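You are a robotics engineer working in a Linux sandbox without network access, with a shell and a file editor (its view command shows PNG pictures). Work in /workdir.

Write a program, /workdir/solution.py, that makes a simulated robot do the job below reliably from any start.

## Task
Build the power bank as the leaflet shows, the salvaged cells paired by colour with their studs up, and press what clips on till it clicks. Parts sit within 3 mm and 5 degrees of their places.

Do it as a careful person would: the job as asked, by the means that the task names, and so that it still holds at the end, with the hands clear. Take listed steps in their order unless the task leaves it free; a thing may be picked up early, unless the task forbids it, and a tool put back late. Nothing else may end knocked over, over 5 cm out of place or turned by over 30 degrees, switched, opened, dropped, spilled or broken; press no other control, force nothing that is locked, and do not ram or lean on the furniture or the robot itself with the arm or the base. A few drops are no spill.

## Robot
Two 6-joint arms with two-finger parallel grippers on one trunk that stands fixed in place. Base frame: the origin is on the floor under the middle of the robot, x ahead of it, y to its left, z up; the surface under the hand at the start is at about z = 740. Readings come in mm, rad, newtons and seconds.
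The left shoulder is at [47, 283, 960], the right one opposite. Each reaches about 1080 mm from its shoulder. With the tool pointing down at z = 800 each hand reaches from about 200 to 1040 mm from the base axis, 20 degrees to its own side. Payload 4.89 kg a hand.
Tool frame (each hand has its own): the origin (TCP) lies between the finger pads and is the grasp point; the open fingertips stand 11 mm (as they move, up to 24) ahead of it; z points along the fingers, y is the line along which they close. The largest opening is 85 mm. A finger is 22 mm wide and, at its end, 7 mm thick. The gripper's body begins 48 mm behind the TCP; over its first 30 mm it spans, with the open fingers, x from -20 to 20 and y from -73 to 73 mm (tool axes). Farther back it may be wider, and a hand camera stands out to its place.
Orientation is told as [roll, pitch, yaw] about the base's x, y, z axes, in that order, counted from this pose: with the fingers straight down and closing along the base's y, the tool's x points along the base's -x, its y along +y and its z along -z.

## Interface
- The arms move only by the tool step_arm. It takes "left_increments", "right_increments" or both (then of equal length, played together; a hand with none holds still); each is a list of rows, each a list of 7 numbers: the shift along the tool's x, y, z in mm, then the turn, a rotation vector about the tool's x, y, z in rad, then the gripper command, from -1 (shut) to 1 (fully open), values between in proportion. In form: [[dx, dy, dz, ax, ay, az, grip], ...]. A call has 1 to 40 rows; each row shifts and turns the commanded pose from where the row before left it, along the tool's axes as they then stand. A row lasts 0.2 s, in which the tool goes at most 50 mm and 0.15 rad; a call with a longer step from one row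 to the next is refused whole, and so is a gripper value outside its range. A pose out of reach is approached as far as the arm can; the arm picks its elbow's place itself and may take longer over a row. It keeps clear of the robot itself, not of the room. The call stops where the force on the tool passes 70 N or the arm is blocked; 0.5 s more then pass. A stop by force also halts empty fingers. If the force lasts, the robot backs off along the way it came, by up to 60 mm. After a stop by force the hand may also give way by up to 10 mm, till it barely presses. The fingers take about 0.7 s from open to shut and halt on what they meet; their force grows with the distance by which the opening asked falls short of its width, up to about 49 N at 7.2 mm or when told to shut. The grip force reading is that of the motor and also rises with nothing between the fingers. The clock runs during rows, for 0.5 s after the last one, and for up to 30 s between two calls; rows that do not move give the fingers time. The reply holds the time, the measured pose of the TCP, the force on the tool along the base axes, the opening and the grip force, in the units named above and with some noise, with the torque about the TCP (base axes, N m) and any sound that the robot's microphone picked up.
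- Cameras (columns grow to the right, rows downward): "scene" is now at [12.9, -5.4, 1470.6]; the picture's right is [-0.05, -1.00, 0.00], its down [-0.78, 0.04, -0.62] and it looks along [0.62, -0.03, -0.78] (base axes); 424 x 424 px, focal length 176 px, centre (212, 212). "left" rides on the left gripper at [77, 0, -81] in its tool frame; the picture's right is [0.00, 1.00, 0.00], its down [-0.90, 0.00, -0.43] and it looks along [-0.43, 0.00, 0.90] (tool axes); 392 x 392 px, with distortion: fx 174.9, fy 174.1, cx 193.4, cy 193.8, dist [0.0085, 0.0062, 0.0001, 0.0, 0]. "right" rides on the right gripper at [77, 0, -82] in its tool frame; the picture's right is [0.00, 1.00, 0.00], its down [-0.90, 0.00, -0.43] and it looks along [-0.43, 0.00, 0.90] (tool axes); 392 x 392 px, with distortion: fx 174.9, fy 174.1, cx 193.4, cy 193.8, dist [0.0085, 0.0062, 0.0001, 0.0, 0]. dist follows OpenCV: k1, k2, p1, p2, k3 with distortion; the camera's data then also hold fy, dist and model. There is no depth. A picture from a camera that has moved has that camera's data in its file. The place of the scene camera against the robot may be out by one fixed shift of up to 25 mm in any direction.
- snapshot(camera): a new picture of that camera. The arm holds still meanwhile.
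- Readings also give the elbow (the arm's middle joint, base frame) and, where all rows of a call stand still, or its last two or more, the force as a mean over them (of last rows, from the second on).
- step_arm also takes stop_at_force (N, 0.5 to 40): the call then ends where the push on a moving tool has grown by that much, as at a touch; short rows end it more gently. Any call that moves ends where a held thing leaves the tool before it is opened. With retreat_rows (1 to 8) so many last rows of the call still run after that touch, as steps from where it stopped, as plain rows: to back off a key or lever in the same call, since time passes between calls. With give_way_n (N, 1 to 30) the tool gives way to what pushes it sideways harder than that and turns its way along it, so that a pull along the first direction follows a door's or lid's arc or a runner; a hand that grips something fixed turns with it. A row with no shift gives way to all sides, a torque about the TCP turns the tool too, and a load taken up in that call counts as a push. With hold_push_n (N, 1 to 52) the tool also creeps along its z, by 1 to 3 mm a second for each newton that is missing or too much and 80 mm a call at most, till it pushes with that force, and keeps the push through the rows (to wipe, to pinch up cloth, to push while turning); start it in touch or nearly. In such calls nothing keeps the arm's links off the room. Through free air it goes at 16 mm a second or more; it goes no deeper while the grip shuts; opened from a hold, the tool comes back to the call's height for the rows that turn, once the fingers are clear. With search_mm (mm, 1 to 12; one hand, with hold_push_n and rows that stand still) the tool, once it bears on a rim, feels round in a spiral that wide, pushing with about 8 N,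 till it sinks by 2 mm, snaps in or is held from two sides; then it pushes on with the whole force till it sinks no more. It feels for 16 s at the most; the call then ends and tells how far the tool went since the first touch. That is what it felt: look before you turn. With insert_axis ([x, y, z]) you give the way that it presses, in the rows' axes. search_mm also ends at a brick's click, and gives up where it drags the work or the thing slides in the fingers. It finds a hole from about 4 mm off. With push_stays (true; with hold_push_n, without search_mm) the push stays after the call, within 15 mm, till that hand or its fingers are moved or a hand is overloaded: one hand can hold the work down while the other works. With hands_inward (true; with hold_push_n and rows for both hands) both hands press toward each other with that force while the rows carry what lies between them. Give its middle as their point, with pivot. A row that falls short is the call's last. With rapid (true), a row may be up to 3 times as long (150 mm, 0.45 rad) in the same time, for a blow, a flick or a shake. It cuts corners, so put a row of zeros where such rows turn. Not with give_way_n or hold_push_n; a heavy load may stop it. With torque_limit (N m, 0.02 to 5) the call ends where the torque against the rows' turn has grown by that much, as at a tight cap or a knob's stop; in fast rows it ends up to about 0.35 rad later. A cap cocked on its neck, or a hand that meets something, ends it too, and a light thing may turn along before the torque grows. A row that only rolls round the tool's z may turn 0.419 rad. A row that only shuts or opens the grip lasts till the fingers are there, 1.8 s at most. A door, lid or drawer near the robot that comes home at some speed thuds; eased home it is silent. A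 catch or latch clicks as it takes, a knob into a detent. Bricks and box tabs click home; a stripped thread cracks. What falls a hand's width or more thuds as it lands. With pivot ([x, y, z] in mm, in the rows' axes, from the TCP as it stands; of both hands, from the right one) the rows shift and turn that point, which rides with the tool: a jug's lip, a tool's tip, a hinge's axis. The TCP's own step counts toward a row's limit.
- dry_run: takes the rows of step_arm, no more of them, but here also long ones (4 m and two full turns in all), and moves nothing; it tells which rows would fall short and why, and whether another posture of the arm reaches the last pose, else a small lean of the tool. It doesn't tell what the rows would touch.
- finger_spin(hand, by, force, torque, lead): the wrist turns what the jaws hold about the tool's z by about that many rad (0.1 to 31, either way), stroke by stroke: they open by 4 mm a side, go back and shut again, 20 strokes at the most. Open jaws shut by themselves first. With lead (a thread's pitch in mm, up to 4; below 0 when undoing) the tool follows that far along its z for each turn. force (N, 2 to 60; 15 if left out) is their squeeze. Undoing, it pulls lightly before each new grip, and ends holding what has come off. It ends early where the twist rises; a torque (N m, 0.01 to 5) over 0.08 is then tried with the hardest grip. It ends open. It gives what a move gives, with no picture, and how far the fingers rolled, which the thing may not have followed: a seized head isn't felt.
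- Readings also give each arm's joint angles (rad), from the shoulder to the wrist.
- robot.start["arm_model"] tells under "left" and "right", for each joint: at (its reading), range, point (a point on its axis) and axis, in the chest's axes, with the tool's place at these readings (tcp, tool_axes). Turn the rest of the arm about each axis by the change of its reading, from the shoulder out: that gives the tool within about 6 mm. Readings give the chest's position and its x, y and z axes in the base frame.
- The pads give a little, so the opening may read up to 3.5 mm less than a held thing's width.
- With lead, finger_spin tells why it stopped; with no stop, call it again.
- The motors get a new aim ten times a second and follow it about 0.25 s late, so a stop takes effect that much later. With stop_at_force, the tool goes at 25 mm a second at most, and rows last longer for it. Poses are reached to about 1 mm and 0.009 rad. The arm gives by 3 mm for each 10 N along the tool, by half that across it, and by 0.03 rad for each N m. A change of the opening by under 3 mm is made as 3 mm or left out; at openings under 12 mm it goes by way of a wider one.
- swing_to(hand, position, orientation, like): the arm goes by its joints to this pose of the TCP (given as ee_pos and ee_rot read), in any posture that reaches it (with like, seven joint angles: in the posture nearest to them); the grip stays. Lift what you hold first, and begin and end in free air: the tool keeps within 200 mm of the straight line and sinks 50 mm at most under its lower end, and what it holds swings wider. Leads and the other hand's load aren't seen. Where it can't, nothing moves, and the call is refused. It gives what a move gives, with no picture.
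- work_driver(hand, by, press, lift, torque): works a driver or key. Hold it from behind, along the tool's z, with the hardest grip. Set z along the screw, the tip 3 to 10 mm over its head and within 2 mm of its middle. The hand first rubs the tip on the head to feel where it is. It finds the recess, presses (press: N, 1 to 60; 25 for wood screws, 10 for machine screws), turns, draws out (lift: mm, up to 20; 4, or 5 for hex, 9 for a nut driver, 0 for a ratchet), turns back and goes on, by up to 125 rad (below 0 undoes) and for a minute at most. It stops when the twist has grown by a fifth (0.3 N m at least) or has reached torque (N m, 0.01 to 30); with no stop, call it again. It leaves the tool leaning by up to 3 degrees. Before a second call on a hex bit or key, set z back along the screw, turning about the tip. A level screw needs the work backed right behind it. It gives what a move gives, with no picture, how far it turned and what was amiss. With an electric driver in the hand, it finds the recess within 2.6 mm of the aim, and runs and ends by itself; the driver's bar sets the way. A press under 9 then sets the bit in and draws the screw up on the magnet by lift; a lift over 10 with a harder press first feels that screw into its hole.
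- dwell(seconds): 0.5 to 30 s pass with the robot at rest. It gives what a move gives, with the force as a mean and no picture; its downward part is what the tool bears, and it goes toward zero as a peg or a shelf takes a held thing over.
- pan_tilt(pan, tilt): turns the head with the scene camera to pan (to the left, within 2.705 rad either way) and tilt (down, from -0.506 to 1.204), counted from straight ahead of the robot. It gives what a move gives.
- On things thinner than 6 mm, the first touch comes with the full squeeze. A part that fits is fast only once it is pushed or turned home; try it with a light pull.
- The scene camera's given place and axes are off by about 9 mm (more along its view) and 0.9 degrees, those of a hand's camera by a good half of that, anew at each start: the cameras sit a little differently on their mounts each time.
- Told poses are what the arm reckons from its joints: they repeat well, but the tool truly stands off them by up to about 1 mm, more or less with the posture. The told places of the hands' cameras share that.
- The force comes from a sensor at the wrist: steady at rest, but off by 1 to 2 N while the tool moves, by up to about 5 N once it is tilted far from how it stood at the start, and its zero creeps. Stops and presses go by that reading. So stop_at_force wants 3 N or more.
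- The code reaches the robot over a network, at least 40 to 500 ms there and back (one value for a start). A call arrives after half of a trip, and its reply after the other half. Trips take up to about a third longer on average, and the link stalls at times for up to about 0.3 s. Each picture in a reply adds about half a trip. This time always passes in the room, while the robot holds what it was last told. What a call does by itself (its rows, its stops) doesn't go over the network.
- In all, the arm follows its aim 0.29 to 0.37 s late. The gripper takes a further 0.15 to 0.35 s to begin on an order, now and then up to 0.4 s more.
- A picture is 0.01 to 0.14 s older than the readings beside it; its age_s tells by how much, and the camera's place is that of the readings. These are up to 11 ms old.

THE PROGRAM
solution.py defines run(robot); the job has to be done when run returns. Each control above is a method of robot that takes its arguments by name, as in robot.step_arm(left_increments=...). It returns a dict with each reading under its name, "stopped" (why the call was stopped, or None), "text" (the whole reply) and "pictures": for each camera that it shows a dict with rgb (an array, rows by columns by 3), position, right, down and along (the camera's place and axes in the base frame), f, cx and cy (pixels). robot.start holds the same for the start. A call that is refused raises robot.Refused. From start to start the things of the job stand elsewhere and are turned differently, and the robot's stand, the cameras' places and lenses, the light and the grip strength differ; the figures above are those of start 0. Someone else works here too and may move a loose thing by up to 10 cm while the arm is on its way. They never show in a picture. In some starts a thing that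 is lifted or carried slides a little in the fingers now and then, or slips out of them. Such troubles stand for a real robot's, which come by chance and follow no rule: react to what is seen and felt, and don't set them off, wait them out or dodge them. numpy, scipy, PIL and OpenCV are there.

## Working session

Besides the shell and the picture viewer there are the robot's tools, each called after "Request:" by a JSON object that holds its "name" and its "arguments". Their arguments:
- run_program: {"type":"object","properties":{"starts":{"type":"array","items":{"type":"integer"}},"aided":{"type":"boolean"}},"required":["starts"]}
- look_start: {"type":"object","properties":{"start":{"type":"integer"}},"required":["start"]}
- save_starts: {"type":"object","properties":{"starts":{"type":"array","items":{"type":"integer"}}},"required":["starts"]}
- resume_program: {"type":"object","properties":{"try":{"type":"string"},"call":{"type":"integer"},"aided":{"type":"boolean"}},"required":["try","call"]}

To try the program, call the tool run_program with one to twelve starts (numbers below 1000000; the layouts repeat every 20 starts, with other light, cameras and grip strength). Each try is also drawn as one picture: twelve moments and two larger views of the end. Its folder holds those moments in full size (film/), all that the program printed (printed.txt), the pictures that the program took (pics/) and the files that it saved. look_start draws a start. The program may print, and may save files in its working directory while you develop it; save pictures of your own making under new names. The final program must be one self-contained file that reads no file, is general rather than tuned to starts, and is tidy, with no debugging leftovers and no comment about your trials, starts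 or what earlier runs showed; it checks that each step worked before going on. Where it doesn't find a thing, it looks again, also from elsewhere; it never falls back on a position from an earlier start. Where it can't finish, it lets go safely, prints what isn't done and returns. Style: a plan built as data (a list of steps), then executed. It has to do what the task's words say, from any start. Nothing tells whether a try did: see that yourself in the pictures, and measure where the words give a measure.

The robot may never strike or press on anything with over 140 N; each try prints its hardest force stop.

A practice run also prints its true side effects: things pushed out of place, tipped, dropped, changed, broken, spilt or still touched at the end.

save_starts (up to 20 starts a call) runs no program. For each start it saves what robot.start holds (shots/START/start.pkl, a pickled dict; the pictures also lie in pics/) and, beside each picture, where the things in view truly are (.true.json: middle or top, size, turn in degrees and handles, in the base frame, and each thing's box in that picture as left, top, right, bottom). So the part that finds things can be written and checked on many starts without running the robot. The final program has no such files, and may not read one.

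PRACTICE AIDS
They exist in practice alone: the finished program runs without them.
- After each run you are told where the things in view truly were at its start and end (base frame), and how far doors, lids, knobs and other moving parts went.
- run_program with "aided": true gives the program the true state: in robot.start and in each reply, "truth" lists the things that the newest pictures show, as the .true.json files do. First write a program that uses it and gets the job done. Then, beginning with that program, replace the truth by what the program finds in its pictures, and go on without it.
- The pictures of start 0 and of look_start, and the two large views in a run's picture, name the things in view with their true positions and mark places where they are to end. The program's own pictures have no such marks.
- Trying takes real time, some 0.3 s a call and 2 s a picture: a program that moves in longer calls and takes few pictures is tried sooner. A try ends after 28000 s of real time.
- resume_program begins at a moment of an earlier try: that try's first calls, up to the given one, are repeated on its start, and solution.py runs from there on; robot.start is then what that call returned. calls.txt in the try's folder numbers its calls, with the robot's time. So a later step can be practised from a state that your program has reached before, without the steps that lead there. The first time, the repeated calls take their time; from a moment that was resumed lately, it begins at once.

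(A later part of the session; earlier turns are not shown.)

```bash
cd /workdir; cat src/1_geometry.py src/2_parts.py
```

```text
"""Builds the power bank that the leaflet shows.

The job is the list PLAN. Every part is found with the hand cameras by matching a solid model of it,
turned upright between the two hands where it lies on its side, pressed into its place and checked.
Lengths are in mm and poses are 4 x 4 matrices.
"""
from dataclasses import dataclass, field
from functools import cached_property, lru_cache
from itertools import product

import cv2
import numpy as np
from scipy.spatial import ConvexHull
from scipy.spatial.transform import Rotation

# ---------------------------------------------------------------------------------------- geometry

DEG = np.pi / 180
X, Y, Z = np.eye(3)


def unit(v):
    v = np.asarray(v, float)
    return v / np.maximum(np.linalg.norm(v, axis=-1, keepdims=True), 1e-9)


def rot(vector):
    return cv2.Rodrigues(np.asarray(vector, float))[0]


def rotvec(matrix):
    return Rotation.from_matrix(matrix[:3, :3]).as_rotvec()


def pose(position=(0, 0, 0), rotation=np.eye(3)):
    T = np.eye(4)
    T[:3, :3], T[:3, 3] = rotation, position
    return T


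def shift(x=0., y=0., z=0.):
    return pose((x, y, z))


def turn(axis, degrees):
    return pose(rotation=rot(np.asarray(axis) * degrees * DEG))


def inv(T):
    return pose(-T[:3, :3].T @ T[:3, 3], T[:3, :3].T)


def apply(T, points):
    return np.asarray(points, float) @ T[:3, :3].T + T[:3, 3]


def angle(a, b):
    """The angle between two directions, in degrees."""
    return np.arccos(np.clip(unit(a) @ unit(b), -1, 1)) / DEG


def grid(*axes):
    return np.stack(np.meshgrid(*axes, indexing='ij'), -1).reshape(-1, len(axes)).astype(float)


def box(x, y, z):
    """The corners of a box, from its three spans."""
    return grid(x, y, z)


def slab(length, width, z, radius=0., at=(0, 0)):
    """The corners of a box about an upright axis, with rounded upright edges."""
    arcs = [(a * (length / 2 - radius + radius * np.cos(t)), b * (width / 2 - radius + radius * np.sin(t)))
            for a, b, t in product((1, -1), (1, -1), np.linspace(0, np.pi / 2, 4 if radius else 1))]
    return np.array([(at[0] + x, at[1] + y, height) for x, y in arcs for height in z])


def lathe(*rings, at=(0, 0)):
    """The corners of a round body, from its rings (radius, height)."""
    return np.array([(at[0] + r * np.cos(t), at[1] + r * np.sin(t), z)
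                     for r, z in rings for t in np.arange(20) * np.pi / 10])


def drum(radius, z, at=(0, 0)):
    return lathe((radius, z[0]), (radius, z[1]), at=at)


class Solid:
    """A convex body of one paint. A mark is only seen, it is in nothing's way."""

    def __init__(self, corners, paint='black', mark=False):
        self.corners, self.paint, self.mark = corners, paint, mark
        hull = ConvexHull(corners)
        planes = np.unique(hull.equations.round(5), axis=0)
        self.normals, self.offsets = planes[:, :3], planes[:, 3]
        self.centre = corners.mean(0)
        self.radius = np.linalg.norm(corners - self.centre, axis=1).max()
        self.edges = [(*corners[np.delete(hull.simplices[f], k)], *hull.equations[[f, g], :3])
                      for f, others in enumerate(hull.neighbors) for k, g in enumerate(others)
                      if f < g and hull.equations[f, :3] @ hull.equations[g, :3] < .9999]

    def distance(self, points):
        """How far points lie outside at least; below zero within."""
        return (points @ self.normals.T + self.offsets).max(-1)

    def entry(self, eye, rays):
        """How far each ray goes from the eye till it enters; infinite where it misses."""
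        depth = np.full(len(rays), np.inf)
        middle = self.centre - eye
        near = np.flatnonzero(middle @ middle - (rays @ middle) ** 2 < self.radius ** 2)
        slope = rays[near] @ self.normals.T + 1e-12
        reach = -(self.normals @ eye + self.offsets) / slope
        enter = np.where(slope < 0, reach, 0).max(1)
        hit = (enter > 0) & (enter < np.where(slope > 0, reach, np.inf).min(1))
        depth[near[hit]] = enter[hit]
        return depth


class Model:
    """A rigid thing made of solids, with points strung along its edges."""

    def __init__(self, *solids, spacing=1.5):
        self.solids = solids
        self.bodies = [s for s in solids if not s.mark]
        self.paints = np.array([s.paint for s in solids] + [''])
        self.paint = max(self.bodies, key=lambda s: s.radius).paint
        self.corners = np.vstack([s.corners for s in self.bodies])
        self.low, self.high = self.corners.min(0), self.corners.max(0)
        self.centre = (self.low + self.high) / 2
        self.radius = np.linalg.norm(self.corners - self.centre, axis=1).max()
        rows = []
        for solid in solids:
            for a, b, n1, n2 in solid.edges:
                length = np.linalg.norm(b - a)
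                count = max(1, round(length / spacing))
                share = (np.arange(count)[:, None] + .5) / count
                traits = np.r_[(b - a) / length, n1, n2, length / count, solid.mark]
                rows.append(np.c_[a + share * (b - a), np.tile(traits, (count, 1))])
        rows = np.vstack(rows)
        self.points, self.tangents, self.faces = rows[:, :3], rows[:, 3:6], rows[:, 6:12].reshape(-1, 2, 3)
        self.lengths = rows[:, 12]
        self.skin = np.r_[self.corners, self.points[rows[:, 13] == 0]]

    @cached_property
    def bare(self):
        """The same without its marks."""
        return Model(*self.bodies)

    def cast(self, eye, rays):
        """The depth and the index of the solid that each ray meets first (-1 for none)."""
        depths = np.array([s.entry(eye, rays) for s in self.solids])
        depth = depths.min(0)
        return depth, np.where(np.isfinite(depth), depths.argmin(0), -1)

    def distance(self, points, within):
        """The least distance of the points from the model, where it is less than `within`."""
        least = within
        points = points[((points > self.low - within) & (points < self.high + within)).all(1)]
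        if len(points):
            least = min(least, *(s.distance(points).min() for s in self.bodies))
        return least


@dataclass(eq=False, frozen=True)
class Body:
    """A model at a pose."""
    model: Model
    pose: np.ndarray

    @cached_property
    def centre(self):
        return apply(self.pose, self.model.centre)

    @cached_property
    def bounds(self):
        corners = apply(self.pose, self.model.corners)
        return corners.min(0), corners.max(0)

    @property
    def bottom(self):
        return self.bounds[0][2]

    @property
    def top(self):
        return self.bounds[1][2]

    def moved(self, T):
        return Body(self.model, T @ self.pose)

    def cast(self, eye, rays):
        return self.model.cast(apply(inv(self.pose), eye), rays @ self.pose[:3, :3])

    def gap(self, other, within):
        """The clearance between two bodies, up to `within`; below zero where they overlap."""
        if max(*(self.bounds[0] - other.bounds[1]), *(other.bounds[0] - self.bounds[1])) >= within:
            return within
        into = inv(other.pose) @ self.pose
        return min(other.model.distance(apply(into, self.model.skin), within),
                   self.model.distance(apply(inv(into), other.model.skin), within))


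# ------------------------------------------------------------------------------------------- parts
# A part's origin is the middle of its underside and its axes are those of the base once it is fitted:
# x toward the ports, y toward the handle, z up.

TABLE_Z, MAT_Z = 740., 746.

# Ranges of brightness, of red against green and of blue against green: logarithms, the work board being 0.
PAINTS = {
    'mat': ((-.45, .2), (-.02, .04), (-.05, .03)),
    'table': ((-.3, .08), (-.09, -.05), (.11, .18)),
    'white': ((.15, .9), (-.08, -.02), (.07, .14)),
    'grey': ((-.6, .9), (-.1, -.03), (.08, .2)),
    'black': ((-3, -.55), (-.12, .02), (-.02, .19)),
    'pit': ((-3, .9), (-.12, .02), (.02, .19)),
    'screen': ((-.7, .2), (-.19, -.1), (-.03, .06)),
    'red': ((-1.4, .2), (.42, 1.1), (-.1, .12)),
    'pink': ((-.9, .15), (.18, .47), (.15, .33)),
    'orange': ((-1.5, .2), (.33, .62), (-.85, -.24)),
    'green': ((-1.3, 0), (-.9, -.25), (-.5, -.15)),
    'blue': ((-1.1, 0), (-.48, -.17), (.3, .62)),
    'circuit': ((-1.2, .3), (-.45, -.08), (.17, .55)),
}
SHADES = {'pit': -1.4, 'black': -1., 'circuit': -.3, 'grey': .2, 'white': .4}   # lightness; any other paint is 0


def mark(corners, paint):
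    return Solid(corners, paint, mark=True)


def corner_guides(length, width, at, z):
    """The four dark angles that mark a socket on the cover."""
    return [mark(box(at[0] + a * (length / 2 + np.array(x)), at[1] + b * (width / 2 + np.array(y)), z), 'black')
            for a, b in product((1, -1), (1, -1)) for x, y in (((-3.5, 2), (.3, 2)), ((.3, 2), (-3.5, 2)))]


def round_guide(radius, at, z):
    return [mark(drum(radius + 2.7, z, at), 'black'), mark(drum(radius + .5, (z[0], z[1] + .05), at), 'orange')]


def cell_model(paint):
    return Model(Solid(drum(9, (0, 64.4)), paint), mark(drum(7.6, (64, 64.5)), 'white'),
                 mark(drum(3.6, (64, 65)), 'grey'))


WELLS = {paint: [(x, 13.5), (x, -13.5)] for paint, x in (('green', -44), ('pink', -17), ('blue', 10))}
SOCKETS = {'display': (-34, -13), 'button': (6, -13), 'lens': (40, -13), 'handle': (0, 17)}

BASE = Model(Solid(slab(126, 58, (0, 16.5), 3)), Solid(slab(121, 52, (16, 22), 2)),
             *[mark(drum(9.6, (21, 22.05), at), 'pit') for pair in WELLS.values() for at in pair],
             mark(slab(11.4, 31, (21, 22.05), at=(44, 0)), 'pit'), spacing=2)
BOARD = Model(Solid(slab(10, 30, (0, 13)), 'white'), Solid(slab(2, 44, (12, 56)), 'circuit'),
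              Solid(slab(12, 36, (55, 64)), 'white'),
              *[Solid(box((0, 13), (y - 6.5, y + 6.5), (38, 44)), 'circuit') for y in (10, -10)],
              *[mark(box((11, 13.05), (y - 6.55, y + 6.55), (37.95, 44.05)), 'grey') for y in (10, -10)],
              mark(box((0, 1.1), (-16, -2), (25, 38)), 'grey'))
PLATE = Model(Solid(slab(77, 50, (0, 8.3), 1), 'white'), Solid(box((27.7, 38.3), (-7, 7), (8, 11)), 'red'),
              *[mark(slab(67, 8, (8, 8.35), at=(1.2, y)), 'grey') for y in (13.4, -13.4)])
FUSE = Model(Solid(slab(35, 12, (0, 8)), 'red'), mark(slab(14, 5, (7, 8.05)), 'white'), spacing=1)
COVER = Model(Solid(slab(125.5, 57.8, (0, 70.4), 3), 'orange'),
              *corner_guides(34, 18, SOCKETS['display'], (70, 72.4)),
              *corner_guides(96, 12, SOCKETS['handle'], (70, 72.4)),
              *round_guide(7, SOCKETS['button'], (70, 72.4)), *round_guide(10, SOCKETS['lens'], (70, 72.4)),
              *[mark(box((62, 62.8), (y - 7, y + 7), (34, 41)), 'black') for y in (9.5, -9.5)], spacing=2)
DISPLAY = Model(Solid(slab(34, 18, (0, 9))), mark(slab(29, 13, (8, 9.05)), 'screen'),
                *[mark(box((x - 2, x + 2), (-5, top), (8, 9.1)), 'black')
                  for x, top in ((-9.6, -2), (-3.2, .5), (3.2, 2.8), (9.6, 5))], spacing=1)
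BUTTON = Model(Solid(drum(6.1, (0, 5)), 'green'), Solid(lathe((7, 4), (7, 9), (6.2, 10)), 'green'), spacing=1)
LENS = Model(Solid(lathe((10, 0), (10, 9.2), (7.2, 12.6), (3, 14)), 'white'), spacing=1)
HANDLE = Model(Solid(box((-48, 48), (-6, 6), (14, 22))),
               *[Solid(slab(12, 12, (0, 21), at=(x, 0))) for x in (42, -42)])


# What stands fixed about the base's first place, in the axes of the robot.
MAT = Model(Solid(box((-150, 370), (-340, 340), (-6, 0)), 'mat'), spacing=20)
NESTS = [Model(Solid(drum(13, (0, 9), at), 'mat'), spacing=3)
         for at in ((30, 160), (30, 215), (-30, 160), (-30, 270), (-90, 160), (-90, 215))]
NESTS += [Model(Solid(slab(7, 20, (0, 7), at=(x, -150)), 'mat'), spacing=3) for x in (-106, -74)]
LEAFLET = Model(Solid(np.array([(x, y, z) for x, z in ((173, 0), (365, 265), (420, 0)) for y in (-212, 212)]),
                      'paper'), spacing=10)
OTHER_WORK = Model(Solid(box((-110, 400), (-800, -385), (-6, 130)), 'other'), spacing=20)
TABLE = Model(Solid(box((100, 1200), (-900, 900), (TABLE_Z - 30, TABLE_Z)), 'table'), spacing=500)


def tip(width):
    """How far the fingertips stand ahead of the TCP at this opening."""
    return np.sqrt(57 ** 2 - (width / 2 - 6) ** 2) - 32.9


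@dataclass(eq=False)
class Grasp:
    """The tool's pose in the axes of a part, and the width that the fingers meet."""
    pose: np.ndarray
    width: float

    @property
    def from_above(self):
        return self.pose[2, 2] < -.99


def grasps(width, tips, approach, closing, spins=1):
    """The holds with the fingertips at this point: either way round, and at each like turn of the part."""
    T = pose(tips, np.c_[np.cross(closing, approach), closing, approach]) @ shift(z=-tip(width))
    found = {}
    for k, roll in product(range(spins), (0, 180)):
        spun = turn(Z, 360 * k / spins) @ T @ turn(Z, roll)
        found.setdefault(tuple(spun.round(3).flat), Grasp(spun, width))
    return list(found.values())


@dataclass(eq=False)
class Kind:
    """What is known about a sort of part."""
    name: str
    model: Model
    rests: list         # the part's axes that may point up while it lies about
    spins: int          # how many turns about its z leave it the same
    grasps: list
    bias: float = 0.    # how much the first of its rests is favoured where the pictures leave a doubt


ROUND = 12
BASE_KIND = Kind('base', BASE, [Z], 1, [])
KINDS = {kind.name: kind for kind in [
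    Kind('cover', COVER, [Y, -Y, Z, -Z], 1, grasps(58, (0, 0, 46), -Z, Y)
         + grasps(71, (50, -7, 35.2), -Y, Z, 2) + grasps(71, (-50, -7, 35.2), -Y, Z, 2)),
    Kind('plate', PLATE, [Z, -Z], 1, grasps(50, (0, 0, 2.5), -Z, Y)),
    *[Kind(paint + ' cell', cell_model(paint), [Z, X, -Z], ROUND, grasps(18, (0, 0, 54), -Z, Y, ROUND)
           + grasps(18, (-6, 0, 24), -X, Y, ROUND)) for paint in WELLS],
    Kind('board', BOARD, [X, -X, Z], 1, grasps(12, (0, 0, 50), -Z, X) + grasps(44, (-3, 0, 26), -X, Y, 2)),
    Kind('handle', HANDLE, [Y, Z, -Z], 2, grasps(12, (0, 0, 11), -Z, Y)
         + grasps(22, (42, -3.5, 11), -Y, Z, 2) + grasps(22, (-42, -3.5, 11), -Y, Z, 2)),
    Kind('display', DISPLAY, [Z, -Z, Y, -Y], 1, grasps(18, (0, 0, 3), -Z, Y)),
    Kind('fuse', FUSE, [Z, -Z, Y], 2, grasps(12, (0, 0, 3), -Z, Y)),
    Kind('button', BUTTON, [Z, X], ROUND, grasps(14, (0, 0, 3.5), -Z, Y, ROUND), .3),
    Kind('lens', LENS, [Z, X], ROUND, grasps(20, (0, 0, 3.5), -Z, Y, ROUND), .6),
]}


# -------------------------------------------------------------------------------------------- plan

@dataclass(eq=False)
class Step:
    """One part to be fitted."""
    name: str
    home: tuple         # its place in the axes of the base
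    entry: float        # how far above that it may first meet the work
    clicks: bool = True
    slides: float = 0.  # how far it goes down its well after the fingers have let go

    @property
    def kind(self):
        return KINDS[self.name]


COVER_TOP = 86.4
PLAN = [
    *[Step(paint + ' cell', (*well, 3), 19, clicks=False, slides=12) for paint in WELLS for well in WELLS[paint]],
    Step('board', (44, 0, 10), 12),
    Step('plate', (-17, 0, 63), 6, clicks=False),
    Step('fuse', (29.3, 0, 74), 3),
    Step('cover', (0, 0, 16), 66),
    *[Step(name, (*SOCKETS[name], COVER_TOP), 3) for name in ('display', 'button', 'lens', 'handle')],
]
```

```bash
cd /workdir; cat src/3_vision.py
```

```text
# ------------------------------------------------------------------------------------------ vision

class View:
    """One picture of a hand camera."""

    def __init__(self, picture, camera):
        self.camera = camera
        self.image = cv2.GaussianBlur(picture['rgb'].astype(np.float32), (0, 0), .5)
        u, _, v = np.linalg.svd(np.c_[picture['right'], picture['down'], picture['along']])
        self.told = pose(picture['position'], u @ v)
        self.focus = np.array([picture['f'], picture.get('fy', picture['f'])])
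        self.middle = np.array([picture['cx'], picture['cy']])
        self.dist = picture.get('dist', np.zeros(5))
        self.hands = []

    @property
    def pose(self):
        return self.told @ self.camera.mount

    @property
    def eye(self):
        return self.pose[:3, 3]

    def pixel(self, points):
        """Where points, given in the camera's axes, lie in the picture."""
        depth = np.maximum(points[..., 2], 1e-3)
        x, y = points[..., 0] / depth, points[..., 1] / depth
        k1, k2, p1, p2, k3 = self.dist
        r = np.minimum(x * x + y * y, 4)
        bent = [x * k + 2 * p1 * x * y + p2 * (r + 2 * x * x), y * k + p1 * (r + 2 * y * y) + 2 * p2 * x * y]
        return np.stack(bent, -1) * self.focus + self.middle

    def project(self, points):
        return self.pixel(apply(inv(self.pose), points))

    def shows(self, pixels):
        return ((pixels > 3) & (pixels < np.array(self.image.shape[1::-1]) - 4)).all(-1)

    def sample(self, pixels):
        return cv2.remap(self.image, pixels.astype(np.float32), None, cv2.INTER_CUBIC,
                         borderMode=cv2.BORDER_REPLICATE)

    def tones(self, pixels):
        """The colours at these pixels in the terms of PAINTS."""
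        logs = np.log(np.maximum(self.sample(pixels) / self.camera.white, 0) + .08) - np.log(1.08)
        return np.stack([logs.mean(-1), logs[..., 0] - logs[..., 1], logs[..., 2] - logs[..., 1]], -1)

    def colours(self, points, others):
        """The colours of those points that are in plain view."""
        pixels = self.project(points)
        return self.sample(pixels[None])[0][self.shows(pixels) & ~self.hidden(unit(points - self.eye), np.inf, others)]

    def hidden(self, rays, reach, others, paints=()):
        """The rays on which a hand or another body comes within reach, or shows one of these paints."""
        eye, hidden = self.eye, np.zeros(len(rays), bool)
        for body in self.hands + others:
            middle = body.centre - eye
            if (middle @ middle - (rays @ middle) ** 2).min(initial=np.inf) < body.model.radius ** 2:
                depth, index = body.cast(eye, rays)
                hidden |= (depth < reach) | np.isin(body.model.paints, paints)[index]
        return hidden

    def edges_of(self, body, others):
        """The model's edge points that should show, with tangents, lengths and the paints on either side."""
        model, eye = body.model, apply(inv(body.pose), self.eye)
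        facing = (model.faces * (eye - model.points)[:, None]).sum(2) > 0
        sharp = model.faces.prod(1).sum(1) < .5
        keep = np.flatnonzero((facing.sum(1) == 1) | (facing.all(1) & sharp))
        points, tangents = model.points[keep], model.tangents[keep]
        rays, reach = unit(points - eye), np.linalg.norm(points - eye, axis=1)
        aside = unit(np.cross(rays, tangents))
        sides = np.stack([model.paints[model.cast(eye, unit(points + k * aside - eye))[1]] for k in (.3, -.3)], 1)
        seen = (sides[:, 0] != sides[:, 1]) & (model.cast(eye, rays)[0] > reach - .3)
        for k in (1.5, -1.5):
            seen &= ~self.hidden(unit(points + k * aside - eye) @ body.pose[:3, :3].T, reach - 1, others)
        return points[seen], tangents[seen], model.lengths[keep][seen], sides[seen]

    def edges_near(self, pixels, along, reach):
        """For each pixel the normal, the way along it to the nearest colour edge, and that edge's strength."""
        normals = np.c_[-along[:, 1], along[:, 0]]
        steps = np.arange(-reach - 1, reach + 1.01, .25)
        line = pixels[:, None] + steps[:, None] * normals[:, None]
        profile = sum(self.sample(line + k * along[:, None]) for k in (-.7, 0, .7)) / 3
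        slope = np.linalg.norm(profile[:, 4:] - profile[:, :-4], axis=2)
        before, here, after, steps = slope[:, :-2], slope[:, 1:-1], slope[:, 2:], steps[3:-3]
        merit = here * ((here >= before) & (here > after)) * np.exp(-(steps / reach) ** 2)
        best = np.arange(len(pixels)), merit.argmax(1)
        bend = np.minimum(before[best] - 2 * here[best] + after[best], -1e-6)
        way = steps[best[1]] + .25 * np.clip(.5 * (before[best] - after[best]) / bend, -1, 1)
        return normals, way, np.where((merit[best] > 0) & self.shows(pixels), here[best], 0)


def nudge(x):
    """The pose made of three shifts (mm) and three turns (degrees)."""
    return pose(x[:3], rot(x[3:6] * DEG))


def fit_edges(body, views, others, spread, axes=np.eye(3), reaches=(3, 2, 1.5, 1.5), camera=None):
    """The body moved till its edges lie on those of the pictures.

    `spread` tells how far it may shift along and turn about `axes`. With a camera, the place of that
    camera on its hand is fitted as well.
    """
    frame = pose(body.centre, axes)
    spread = np.r_[spread, [6, 6, 6, .7, .7, .7] if camera else []]
    x = np.r_[np.zeros(6), camera.mount[:3, 3], rotvec(camera.mount) / DEG] if camera else np.zeros(6)

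    def placed(x):
        return frame @ nudge(x) @ inv(frame) @ body.pose

    def in_camera(x, view):
        return inv(view.told @ nudge(x[6:]) if camera else view.pose) @ placed(x)

    for round_, reach in enumerate(reaches):
        if round_ % 3 == 0:
            edges = [(view, *view.edges_of(Body(body.model, placed(x)), others)) for view in views]
        stiffness, pull = np.diag(spread ** -2.), -x / spread ** 2
        for view, points, tangents, lengths, sides in edges:
            if len(points) < 4:
                continue
            pixels = view.pixel(apply(in_camera(x, view), points))
            along = unit(view.pixel(apply(in_camera(x, view), points + .3 * tangents)) - pixels)
            normals, way, strength = view.edges_near(pixels, along, reach)
            slopes = np.array([((view.pixel(apply(in_camera(x + dx, view), points)) - pixels) * normals).sum(1)
                               for dx in np.eye(len(x)) * .01]) / .01
            faint = np.isin(sides, ('pit', 'grey')).any(1) & (sides != '').all(1)
            weights = lengths * np.where(faint, .25, 1) * np.clip((strength - 3) / 12, 0, 1)
            weights /= 1 + (way / (.3 * reach)) ** 2
            stiffness += (slopes * weights) @ slopes.T
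            pull += slopes @ (weights * way)
        x += np.linalg.solve(stiffness, pull)
        if camera:
            camera.mount = nudge(x[6:])
    return Body(body.model, placed(x))


def misfit(tones, paint):
    """How far colours lie outside the range of a paint."""
    low, high = np.array(PAINTS[paint]).T
    return ((np.maximum(np.maximum(low - tones, tones - high), 0) / [.1, .03, .03]) ** 2).sum(-1)


def votes(tones, paint, off_mat):
    """From -1 to 1: do the colours show this paint, rather than the ground or something else?"""
    ground = np.minimum(misfit(tones, 'mat'), np.where(off_mat, misfit(tones, 'table'), 6))
    own = misfit(tones, paint)
    if paint == 'white':
        own = np.minimum(own, misfit(tones, 'grey') + 2)
    return np.tanh((np.minimum(ground, 6) - own - .3) / 2)


class Patch:
    """What one view shows about a point, on an even grid of rays."""

    def __init__(self, view, model, centre, search, cell, ground, others):
        self.eye, self.cell, self.centre = view.eye, cell, centre
        self.ahead = unit(centre - self.eye)
        across = unit(np.cross(self.ahead, view.pose[:3, 1]))
        self.axes = np.array([across, np.cross(self.ahead, across)])
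        count = int((1.15 * model.radius + 1.5 * search) / cell) + 4
        self.size, steps = 2 * count + 1, np.arange(-count, count + 1) * cell
        points = centre + grid(steps, steps) @ self.axes
        self.rays, pixels = unit(points - self.eye), view.project(points)
        tones = view.tones(pixels.reshape(self.size, self.size, 2)).reshape(-1, 3)
        self.seen = view.shows(pixels) & ~view.hidden(self.rays, np.linalg.norm(centre - self.eye), others,
                                                      model.paints[:-1])
        rim = self.seen & (np.linalg.norm(points - centre, axis=1) > model.radius + 3) & (abs(tones[:, 0]) < .5)
        if rim.sum() > 20:
            tones[:, 0] -= np.median(tones[rim, 0])
        off_mat = ground.beyond(self.eye + self.rays * ((MAT_Z - self.eye[2]) / self.rays[:, 2:])) > -4
        known = {paint: votes(tones, paint, off_mat) * self.seen for paint in set(model.paints[:-1])}
        self.votes = np.array([np.maximum(known[s.paint], known[model.paint if s.mark and s.paint == 'black'
                                                                else s.paint]) for s in model.solids])
        self.light = tones[:, 0] - tones[:, 1:].sum(1) / 3 + np.maximum(tones[:, 1:].max(1), 0)
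        self.spill = np.maximum(known[model.paint], 0)

    def score(self, body, shifts):
        """For each shift of the body, in mm2: the area that speaks for it, that is in view, and that it has."""
        index = body.cast(self.eye, self.rays)[1]
        inside = (index >= 0).astype(np.uint8).reshape(self.size, self.size)
        near, far = (cv2.dilate(inside, np.ones((k, k), np.uint8)) for k in (3, 7))
        cells, ring = np.flatnonzero(inside), np.flatnonzero(far - near)
        start = body.centre - self.eye
        drift = ((start + shifts) / ((start + shifts) @ self.ahead)[:, None] - start / (start @ self.ahead))
        steps = np.round(drift @ self.axes.T * np.linalg.norm(self.centre - self.eye) / self.cell).astype(int)
        steps = steps[:, :1] * self.size + steps[:, 1:]
        at, around = (cells + steps) % len(index), (ring + steps) % len(index)
        merit = self.votes[index[cells], at].sum(1) - self.spill[around].sum(1)
        return np.array([merit, self.seen[at].sum(1), np.full(len(at), len(cells))]) * self.cell ** 2

    def pattern(self, body):
        """How well the light and dark markings of the body show where they should (mm2)."""
        index = body.cast(self.eye, self.rays)[1].reshape(self.size, self.size)
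        inside = cv2.erode(((index >= 0) & self.seen.reshape(index.shape)) * 1., np.ones((3, 3)))

        def blurred(values, width):
            return cv2.GaussianBlur(values * inside, (0, 0), width) / (cv2.GaussianBlur(inside, (0, 0), width) + 1e-6)

        shades = np.array([SHADES.get(paint, 0.) for paint in body.model.paints])[index]
        due, shown = (blurred(v, .7) - blurred(v, 4) for v in (shades, self.light.reshape(index.shape)))
        return (inside * due * (shown - .3 * due)).sum() * self.cell ** 2


class Ground:
    """The table with the work board on it."""

    def __init__(self, origin=None):
        self.origin = origin

    def beyond(self, points):
        """How far points lie outside the work board's outline; below zero within it."""
        if self.origin is None:
            return np.zeros(np.shape(points)[:-1])
        local = (points - self.origin)[..., :2]
        return np.maximum(MAT.low[:2] - local, local - MAT.high[:2]).max(-1)

    def height(self, points):
        return np.where(self.beyond(points) <= 0, MAT_Z, TABLE_Z)

    def lay(self, model, rotation, spot):
        """The model lying level with its middle over the spot."""
        body = Body(model, pose(spot, rotation[:3, :3]) @ shift(*-model.centre))
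        return Body(model, shift(z=self.height(spot) - body.bottom) @ body.pose)

    def rests(self, body):
        """The ways in which a level body can lie where it is: flat, or leaning on the work board's edge."""
        centre, model = body.centre, body.model
        ways = [shift(z=MAT_Z - body.bottom) @ body.pose] if self.beyond(centre) < 3 else []
        if self.beyond(apply(body.pose, model.corners)).max() > 0:
            outward = unit([self.beyond(centre + d) - self.beyond(centre - d) for d in (X, Y, Z)])
            for lean in range(45):
                T = pose(centre) @ turn(np.cross(Z, outward), lean) @ pose(-centre) @ body.pose
                skin = apply(T, model.skin)
                lift = TABLE_Z - skin[:, 2].min()
                if (skin[:, 2] + lift > self.height(skin) - .4).all():
                    ways.append(shift(z=lift) @ T)
                    break
        return [Body(model, T) for T in ways] or [body]


def standing_on(up):
    """The turn that brings this axis of a part to point up."""
    return turn(np.cross(up, Z), 90) if up[2] == 0 else turn(X, 90 - 90 * up[2])


LEVEL = (10, 10, .4, .02, .02, 10)
LEANING = (10, 10, 1, 2, 2, 10)


@dataclass(eq=False)
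class Match:
    """A pose of a part and how well the pictures bear it out."""
    body: Body
    merit: float            # the area that speaks for it (mm2 a view), markings counting many times
    share: float = 0.       # the share of its area that has the right colour
    outline: float = 0.     # the share of its outline that shows as an edge

    @property
    def quality(self):
        return (self.share + 2 * self.outline) / 3

    @property
    def sure(self):
        return self.share > .15 and self.quality > .5


def outline_shown(body, views, others):
    """The share of the body's outline along which the pictures have an edge."""
    shown, whole = 0, 0
    for view in views:
        points, tangents, lengths, sides = view.edges_of(body, others)
        if len(points):
            pixels = view.project(apply(body.pose, points))
            along = unit(view.project(apply(body.pose, points + .3 * tangents)) - pixels)
            _, way, strength = view.edges_near(pixels, along, 3)
            lengths = lengths * (sides == '').any(1) * view.shows(pixels)
            shown, whole = shown + lengths @ ((abs(way) < 1) * np.clip(strength / 6 - .5, 0, 1)), whole + lengths.sum()
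    return shown / max(whole, 4 * body.model.radius)


def rate(body, views, ground, others):
    patches = [Patch(view, body.model, body.centre, 0, 1., ground, others) for view in views]
    merit, area, whole = sum(patch.score(body, np.zeros((1, 3))) for patch in patches)[:, 0]
    marks = sum(patch.pattern(body) for patch in patches)
    return Match(body, (merit + 20 * marks) / len(views), merit / (max(area, .5 * whole / len(views)) + 30),
                 outline_shown(body, views, others))


def guesses(kind, views, spot, search, ground, others):
    """Rough matches of a part near the spot, the best first."""
    cell = max(1.3, kind.model.radius / 13)
    steps = np.arange(-(search // cell), search // cell + 1) * cell
    shifts, found, patches = grid(steps, steps, [0]), [], {}
    for up in kind.rests:
        period = 360 / kind.spins if up[2] else 360
        for yaw in np.arange(0, period, 15 if period > 30 else period):
            body = ground.lay(kind.model, turn(Z, yaw) @ standing_on(up), spot)
            level = round(body.centre[2] / 10)
            if level not in patches:
                patches[level] = [Patch(v, kind.model, body.centre, search, cell, ground, others) for v in views]
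            merit = sum(patch.score(body, shifts)[0] for patch in patches[level])
            found.append(Match(body.moved(pose(shifts[merit.argmax()])), merit.max()))
    return ranked(kind, found)


def ranked(kind, matches):
    """The best first. A part lies on its usual side unless the pictures clearly say otherwise."""
    return sorted(matches, key=lambda m: -m.merit * (1 + kind.bias * (m.body.pose[2, :3] @ kind.rests[0] > .7)))


def apart(kind, a, b):
    """The distance and the angle between two poses of a part, its symmetry left aside."""
    relative = inv(a.pose) @ b.pose
    if kind.spins == ROUND:
        turned = angle(relative[:3, 2], Z)
    else:
        turned = min(np.linalg.norm(rotvec(relative @ turn(Z, 360 * k / kind.spins))) / DEG
                     for k in range(kind.spins))
    return np.linalg.norm(a.centre - b.centre), turned


def lean(body):
    """How many degrees the body is off lying flat on one of its sides."""
    return np.arccos(min(1, np.abs(body.pose[2, :3]).max())) / DEG


def flips(kind, body):
    """The body turned over in each way that keeps its outline but makes a difference."""
    middle, found = pose(kind.model.centre), [body]
    for axis in (X, Y, Z):
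        flipped = Body(body.model, body.pose @ middle @ turn(axis, 180) @ inv(middle))
        if all(apart(kind, flipped, other)[1] > 90 for other in found):
            found.append(flipped)
    return found[1:]


def recognise(kind, views, spot, ground, others, search=12):
    """The fitted matches of a part near the spot, the best first."""
    def fit(level):
        for body in ground.rests(level):
            body = fit_edges(body, views, others, LEANING if lean(body) > .5 else LEVEL)
            matches[rate(body, views, ground, others)] = level

    rough, tried, matches = guesses(kind, views, spot, search, ground, others), [], {}
    for guess in rough:
        axes = guess.body.pose[:3, :3]
        fresh = all(np.abs(np.diag(axes.T @ other)).min() < .7 for other in tried)
        if not tried or fresh and len(tried) < 4 and guess.merit > .8 * rough[0].merit:
            tried.append(axes)
            outline = fit_edges(Body(kind.model.bare, guess.body.pose), views, others, (10, 10, 3, .02, .02, 10),
                                reaches=(6, 5, 4, 3, 2))
            fit(Body(kind.model, outline.pose))
    for flipped in flips(kind, matches[ranked(kind, matches)[0]]):
        fit(flipped)
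    return ranked(kind, matches)


def likely_spots(kind, views, area, ground, others, count=5):
    """The spots within the area (spans of x and y) where the views show most of the part's paint."""
    model, found, best = kind.model, [], []
    paints = {model.paint} | ({'screen'} & set(model.paints))
    xs, ys = (np.arange(low, high, 3.) for low, high in area)
    spots, size = grid(xs, ys, [0]), model.high - model.low
    for height in {round(np.abs(up) @ size / 20) * 10 + 2 for up in kind.rests}:
        spots[:, 2] = ground.height(spots) + height
        total, number = 0, 0
        for view in views:
            pixels, reach = view.project(spots), np.linalg.norm(spots - view.eye, axis=1)
            seen = view.shows(pixels)
            seen[seen] = ~view.hidden(unit(spots[seen] - view.eye), reach[seen] + 15, others, list(paints))
            tones = view.tones(pixels.reshape(len(xs), len(ys), 2)).reshape(-1, 3)
            total += seen * np.max([votes(tones, paint, ground.beyond(spots) > -4) for paint in paints], 0).clip(0)
            number += seen
        shown = (total / (number + .3)).reshape(len(xs), len(ys))
        shown = cv2.GaussianBlur(shown, (0, 0), model.radius / 6) - cv2.GaussianBlur(shown, (0, 0), model.radius / 2)
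        peaks = np.flatnonzero((shown == cv2.dilate(shown, np.ones((7, 7)))) & (shown > .015))
        found += [(shown.flat[k], spots[k].copy()) for k in peaks]
    for _, spot in sorted(found, key=lambda f: -f[0]):
        if len(best) < count and all(np.linalg.norm((spot - other)[:2]) > 15 for other in best):
            best.append(spot)
    return best
```

```bash
cd /workdir; cat src/4_arm.py src/5_bench.py
```

```text
# -------------------------------------------------------------------------------------------- arms

DOWN = turn(Y, 180)     # the tool's axes with the fingers straight down
WIDEST = 85.
CAMERA = pose((77, 0, -81.5), np.array([[0, -.902, -.431], [1, 0, 0], [0, -.431, .902]]))


class Trouble(Exception):
    """A step did not go as it should."""


@lru_cache(None)
def gripper(width):
    """The hand with its camera, in the tool's axes."""
    h, t = width / 2, tip(width)
    links = [(11, [(h, t), (h + 7, t), (h + 8, t - 38), (h, t - 38)]),
             (11, [(h + 6, t - 8), (h + 12.5, t - 17), (h + 14, t - 40), (h + 6, t - 40)]),
             (14, [(h + 2, t - 36), (h + 14, t - 36), (h + 31, t - 46), (h + 31, t - 57), (h + 2, t - 48)]),
             (20, [(h + 1, t - 39), (h + 12, t - 39), (h + 13, t - 50), (19, -80), (7, -80), (7, -72)]),
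             (10, [(h + 20, t - 50), (h + 31, t - 50), (70, -75), (66, -96), (30, -96)])]
    fingers = [Solid(np.array([(x, side * y, z) for x in (-half, half) for y, z in outline]), 'hand')
               for half, outline in links for side in (1, -1)]
    palm = Solid(np.r_[lathe((43, -200), (43, -95)), box((-28, 28), (-30, 30), (-64,))], 'hand')
    return Model(*fingers, palm, Solid(box((40, 105), (-24, 24), (-122, -84)), 'hand'), spacing=4)


def tool(position, yaw=0., pitch=0.):
    return pose(position) @ turn(Z, yaw) @ turn(Y, pitch) @ DOWN


def aim(target, distance, yaw, pitch, right=0., down=0.):
    """The tool's pose at which its camera has the target so many degrees off the picture's middle."""
    point = apply(CAMERA, distance * unit([np.tan(right * DEG), np.tan(down * DEG), 1]))
    return tool(target, yaw, pitch) @ pose(-point)


def raised(T, height):
    return shift(z=max(0., height - T[2, 3])) @ T


class Hand:
    """An arm with its gripper and camera."""

    def __init__(self, robot, side):
        self.robot, self.side, self.sign = robot, side, 1 if side == 'left' else -1
        self.mount, self.white = np.eye(4), np.ones(3)
        self.opening, self.held = WIDEST, None
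        self.read(robot.start)
        arm = robot.start['arm_model'][side]
        points, across = np.array(arm['point']), np.array(arm['axis'][1])
        self.shoulder = points[0] + robot.start['chest position']
        self.offset = (points[6] - points[0]) @ across
        reach, along = arm['tcp'] - points[5], np.array(arm['axis'][6])
        self.wrist = np.linalg.norm(np.cross(reach, along)), abs(reach @ along)
        self.length = sum(np.linalg.norm(np.cross(points[b] - points[a], across)) for a, b in ((1, 3), (3, 4)))

    def read(self, reply):
        rotation = Rotation.from_euler('xyz', reply[self.side + '_ee_rot']).as_matrix()
        self.pose = pose(reply[self.side + '_ee_pos'], rotation) @ DOWN
        self.width = reply[self.side + '_gripper_width']

    def bodies(self, T=None, opening=None):
        """The hand and what it holds, as they are or as they would be."""
        T = self.pose if T is None else T
        width = self.width if opening is None or self.held else opening
        return [Body(gripper(round(width)), T)] + ([self.held.body.moved(T)] if self.held else [])

    def posture(self, T):
        """The arm's heading, the roll of its wrist (degrees), and whether it gets there with ease."""
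        wrist = T[:3, 3] - self.wrist[1] * T[:3, 2] - self.shoulder
        heading = np.arctan2(wrist[1], wrist[0]) - np.arcsin(self.offset / max(np.hypot(*wrist[:2]), 200))
        across = np.array([-np.sin(heading), np.cos(heading), 0])
        link = unit(np.cross(T[:3, 2], across))
        span = np.linalg.norm(np.cross(wrist - self.wrist[0] * link, across)) / self.length
        roll = np.arctan2(-link @ T[:3, 1], -link @ T[:3, 0]) / DEG
        return heading / DEG, roll, .3 < span < .975 and abs(T[:3, 2] @ across) < .92 and abs(roll) < 165

    def reaches(self, *poses):
        return all(self.posture(T)[2] for T in poses)

    def way(self, start, end, step):
        """Poses along the straight line, no more than `step` mm apart. The wrist never winds past its stop."""
        def parts(T):
            swing = unit(np.cross(-Z, T[:3, 2])) * angle(-Z, T[:3, 2]) * DEG
            flat, heading = rot(-swing) @ (T @ DOWN)[:3, :3], self.posture(T)[0] * DEG
            twist = (np.arctan2(flat[1, 0], flat[0, 0]) - heading + np.pi) % (2 * np.pi) + heading - np.pi
            return np.r_[T[:3, 3], swing[:2], twist]

        a, b = parts(start), parts(end)
        count = int(max(np.linalg.norm((b - a)[:3]), 340 * np.linalg.norm((b - a)[3:])) / step) + 1
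        return [pose(c[:3], rot([*c[3:5], 0]) @ rot(c[5] * Z)) @ DOWN for c in np.linspace(a, b, count + 1)[1:]]

    def play(self, poses, **options):
        """Runs through the poses and gives the last reply."""
        steps = [inv(a) @ b for a, b in zip([self.pose] + poses, poses)]
        rows = [[*map(float, D[:3, 3]), *map(float, rotvec(D)), 2 * self.opening / WIDEST - 1] for D in steps]
        for first in range(0, len(rows), 40):
            reply = self.robot.step_arm(**{self.side + '_increments': rows[first:first + 40]}, **options)
            self.read(reply)
            if reply['stopped']:
                break
        return reply

    def move(self, *stops, step=45):
        """Goes through free air."""
        poses = [T for a, b in zip((self.pose, *stops), stops) for T in self.way(a, b, step)]
        reply = self.play(poses + poses[-1:])
        if reply['stopped'] or np.linalg.norm((self.pose - stops[-1])[:3, 3]) > 30:
            raise Trouble(f'the {self.side} arm was held up: {reply["stopped"]}')

    def settle(self, T):
        """Goes to the pose as exactly as the arm can."""
        for _ in range(4):
            error = inv(self.pose) @ T
            if np.linalg.norm(error[:3, 3]) < .6 and np.linalg.norm(rotvec(error)) < .6 * DEG:
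                return
            self.move(T, step=25)

    def feel(self, T, force, step=4.):
        """Goes toward the pose till the push has grown by that force. Gives the reply."""
        return self.play(self.way(self.pose, T, step), stop_at_force=force)

    def grip(self, opening):
        self.opening = opening
        self.play([self.pose] * 3)


# ------------------------------------------------------------------------------------------- bench

SURVEYS = [[((760, 230, 1000), 0), ((530, 230, 1000), 0)],
           [((700, 380, 990), 35), ((500, 380, 990), 35), ((680, 60, 990), -35), ((480, 60, 990), -35)]]
BASE_AREA = np.array([(450, 850), (-300, 300)])
PARTS_AREAS = np.array([[(-260, 190), (-370, 440)], [(-340, 280), (-450, 520)]])    # about the base
CORE = Model(Solid(slab(8, 8, (-4, 4))))    # what no two things can share
PARK = (480, 400, 1000)
CALIBRATION = [(190, -85, 0, 0, 5), (230, -40, 0, -28, -10), (240, 0, 10, 0, -32), (230, 40, 0, 28, -10),
               (190, 85, 0, 0, 5), (220, 0, -25, 0, 0)]


@dataclass(eq=False)
class Part:
    """A loose part. While it is held, its body is given in the tool's axes."""
    kind: Kind
    body: Body
    grasp: Grasp = None


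@lru_cache(None)
def assembly(steps):
    """The base with the parts of these steps on it, leaving out what the cover hides."""
    names = [step.name for step in steps]
    shown = steps[names.index('cover'):] if 'cover' in names else steps
    return Model(*BASE.solids, *[Solid(s.corners + step.home, s.paint, s.mark)
                                 for step in shown for s in step.kind.model.solids], spacing=2)


class Bench:
    """Where everything is, and the ways to look at it and to get past it."""

    def __init__(self, robot):
        self.hands = [Hand(robot, side) for side in ('left', 'right')]
        self.robot, self.ground, self.fixed = robot, Ground(), []
        self.base, self.seen_by = None, None
        self.loose, self.done = [], []

    def other(self, hand):
        return self.hands[hand is self.hands[0]]

    def nearest(self, point):
        """Both hands, the one on whose side the point lies first."""
        return self.hands if point[1] >= 0 else self.hands[::-1]

    @property
    def work(self):
        return Body(assembly(tuple(self.done)), self.base)

    def things(self, *but):
        """All that stands on the ground."""
        work = [] if self.base is None or 'work' in but else [self.work]
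        return self.fixed + work + [part.body for part in self.loose if part not in but]

    def floor(self):
        return [Body(TABLE, np.eye(4))] + ([Body(MAT, pose(self.ground.origin))] if self.fixed else [])

    def room(self, bodies, obstacles, within):
        return min((body.gap(other, within) for body in bodies for other in obstacles), default=within)

    def is_free(self, hand, T, margin):
        obstacles = self.things() + self.floor() + self.other(hand).bodies()
        return hand.reaches(T) and self.room(hand.bodies(T, WIDEST), obstacles, margin) >= margin

    def travel(self, hand, goal, opening=WIDEST):
        """Takes the hand to the pose: straight where the way is clear, else over the top."""
        obstacles = self.things() + self.floor() + self.other(hand).bodies()
        start, widest = hand.pose, max(opening, hand.width)

        def is_clear(stops):
            for T in (T for a, b in zip([start] + stops, stops) for T in hand.way(a, b, 14)):
                margin = min(15, *(.2 * np.linalg.norm((T - end)[:3, 3]) - 1 for end in (start, goal)))
                if margin > 0 and (not hand.reaches(T) or self.room(hand.bodies(T, widest), obstacles, margin) < margin):
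                    return False
            return True

        ways = [[goal]] + [[raised(start, height), raised(goal, height), goal] for height in (890, 940, 990)]
        ways += [[raised(start, 960), tool((480, hand.sign * 150, 990)), raised(goal, 960), goal]]
        stops = next(filter(is_clear, ways), None)
        if not stops:
            raise Trouble(f'the {hand.side} hand finds no clear way')
        if not hand.held:
            hand.opening = opening
        hand.move(*stops)

    def park(self, hand):
        spot = np.array(PARK) * (1, hand.sign, 1)
        if np.linalg.norm(hand.pose[:3, 3] - spot) > 30:
            self.travel(hand, tool(spot))

    def snapshot(self, hand):
        view = View(self.robot.snapshot(camera=hand.side)['pictures'][hand.side], hand)
        view.hands = [h.bodies()[0] for h in self.hands]
        return view

    def look(self, hand, T):
        self.travel(hand, T)
        return self.snapshot(hand)

    def viewpoints(self, hand, target, things, used=(), distance=185):
        """Two poses, far apart and unlike those used, from which the hand's camera sees the target."""
        found = {}
        for yaw in (-60, 60, -30, 30, -95, 95, 0, -130, 130, -15, 15):
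            if len(found) == 2 or any(abs(yaw - y) < 70 for y in found) or any(abs(yaw - y) < 30 for y in used):
                continue
            for more, pitch in product((0, 30, 60), (-12, 5)):
                T = aim(target, distance + more, yaw, pitch, 0, -4)
                eye = (T @ CAMERA)[:3, 3]
                in_view = all(body.cast(eye, unit([target - eye]))[0] > distance + more for body in things)
                if in_view and self.is_free(hand, T, 12):
                    found[yaw] = T
                    break
        return found

    def views_of(self, hand, target, things, used=(), distance=185):
        """Pictures of the target from two sides, by their yaw."""
        self.park(self.other(hand))
        poses = self.viewpoints(hand, target, things, used, distance)
        order = sorted(poses, key=lambda yaw: -poses[yaw][:3, 0] @ hand.pose[:3, 0])
        return {yaw: self.look(hand, poses[yaw]) for yaw in order}

    def overview(self, round_):
        """Pictures of the whole bench from above; from other places in each round."""
        views = []
        for hand in self.hands:
            self.park(self.other(hand))
            views += [self.look(hand, tool(np.array(spot) * (1, hand.sign, 1), yaw * hand.sign))
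                      for spot, yaw in SURVEYS[round_ % len(SURVEYS)]]
        return views

    def balance(self, views):
        """Takes the work board, the yellowest of the wide surfaces, as each camera's white."""
        points = grid(*[np.arange(low, high, 8) for low, high in ((450, 800), (-400, 400))], [MAT_Z])
        for hand in self.hands:
            colours = np.vstack([view.colours(points, self.things()) for view in views if view.camera is hand])
            rank = np.argsort(colours[:, 2] / (colours[:, 1] + 1))
            hand.white = np.median(colours[rank[len(rank) // 10:len(rank) // 2]], axis=0)

    def candidates(self, kind, views, area):
        """Rough matches of a kind of part within the area, the best first."""
        others, found = self.things(), []
        for spot in likely_spots(kind, views, area, self.ground, others):
            near = [v for v in views if len(v.colours(spot[None], self.fixed[len(NESTS):]))]
            near = sorted(near, key=lambda v: np.linalg.norm(v.eye - spot) + 5 * abs(angle(v.eye - spot, Z) - 30))[:3]
            for guess in guesses(kind, near, spot, 5 + .7 * kind.model.radius, self.ground, others)[:1] if near else []:
                if guess.merit > -.1 * kind.model.radius ** 2:
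                    body = fit_edges(guess.body, near, others, (5, 5, 3, 3, 3, 8), reaches=(3, 2, 1.5))
                    found.append(rate(body, near, self.ground, others))
        return sorted(found, key=lambda match: -match.quality)

    def find_base(self):
        """Finds the base and, with it as a gauge, how each camera sits on its hand. Gives the first pictures."""
        views = []
        for round_ in range(len(SURVEYS)):
            views += self.overview(round_)
            self.balance(views)
            for match in self.candidates(BASE_KIND, views, BASE_AREA)[:2]:
                if match.share > .3 and self.calibrate(match.body):
                    return views
        raise Trouble('the base is not to be found')

    def calibrate(self, rough):
        for hand in self.hands[::-1]:
            self.park(self.other(hand))
            views = [self.look(hand, aim(rough.centre, *stance)) for stance in CALIBRATION]
            outline = fit_edges(Body(BASE.bare, rough.pose), views, [], (20, 20, .4, .01, .01, 10),
                                reaches=(14, 12, 10, 8, 6, 4, 3, 2), camera=hand)
            ways = [Body(BASE, outline.pose @ turn(Z, yaw)) for yaw in (0, 180)]
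            match = max((rate(body, views, self.ground, []) for body in ways), key=lambda m: m.merit)
            if not match.sure:
                hand.mount = np.eye(4)
                return False
            rough = fit_edges(match.body, views, [], (20, 20, .1, .01, .01, 10), camera=hand)
            around = apply(rough.pose, grid(np.arange(-200, 200, 10), np.arange(-130, 130, 10), [0]))
            hand.white = np.median(np.vstack([view.colours(around, [rough]) for view in views]), axis=0)
        self.base, self.seen_by = rough.pose, hand
        self.ground = Ground(np.r_[rough.pose[:2, 3], MAT_Z])
        self.fixed = [Body(model, pose(self.ground.origin)) for model in (*NESTS, LEAFLET, OTHER_WORK)]
        return True

    def missing(self, kind):
        """How many parts of this kind are neither fitted nor known to lie about."""
        return sum(step.kind is kind for step in PLAN[len(self.done):]) - sum(p.kind is kind for p in self.loose)

    def take_stock(self, views, round_):
        """Finds, roughly, the parts that are still to be fitted: the plain cases first."""
        area = PARTS_AREAS[min(round_, 1)] + self.ground.origin[:2, None]
        self.loose = []
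        for least, kind in product((.38, .3), KINDS.values()):
            for match in self.candidates(kind, views, area) if self.missing(kind) else []:
                core = Body(CORE, pose(match.body.centre))
                if self.missing(kind) and match.quality > least and self.room([core], self.things()[len(NESTS):], 3) > 0:
                    self.loose.append(Part(kind, match.body))

    def examine(self, part):
        """Looks at a part and its neighbours from close by. Gives the pictures."""
        spot, others = part.body.centre, self.things(part)
        hand = max(self.nearest(spot), key=lambda h: len(self.viewpoints(h, spot, others)))
        views = {}
        for _ in range(2):
            views |= self.views_of(hand, spot, others, views)
            if not views:
                raise Trouble(f'the {part.kind.name} cannot be seen from close by')
            best, *rest = recognise(part.kind, list(views.values()), spot, self.ground, others)
            rivals = [m.merit for m in rest if apart(part.kind, m.body, best.body)[1] > 135]
            if len(views) > 1 and best.sure and (part.kind.bias or max(rivals, default=0) < .96 * best.merit):
                break
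        if not best.sure:
            raise Trouble(f'the {part.kind.name} is not where it seemed to be')
        part.body, views = best.body, list(views.values())
        for neighbour in self.loose:
            if neighbour is not part and part.body.gap(neighbour.body, 50) < 50:
                match = recognise(neighbour.kind, views, neighbour.body.centre, self.ground, self.things(neighbour))[0]
                if match.sure:
                    neighbour.body = match.body
        return views

    def locate_work(self, hand, also=()):
        """Measures the base's pose with this hand. Gives the pictures."""
        others = self.things('work')
        views = list(self.views_of(hand, self.work.centre, others, distance=200).values())
        work = fit_edges(self.work, views, others + list(also), (5, 5, .4, .02, .02, 3), reaches=(5, 4, 3, 2, 1.5, 1.5))
        if not views or not rate(work, views, self.ground, others + list(also)).sure:
            raise Trouble('the base is not where it was')
        self.base, self.seen_by = work.pose, hand
        return views
```

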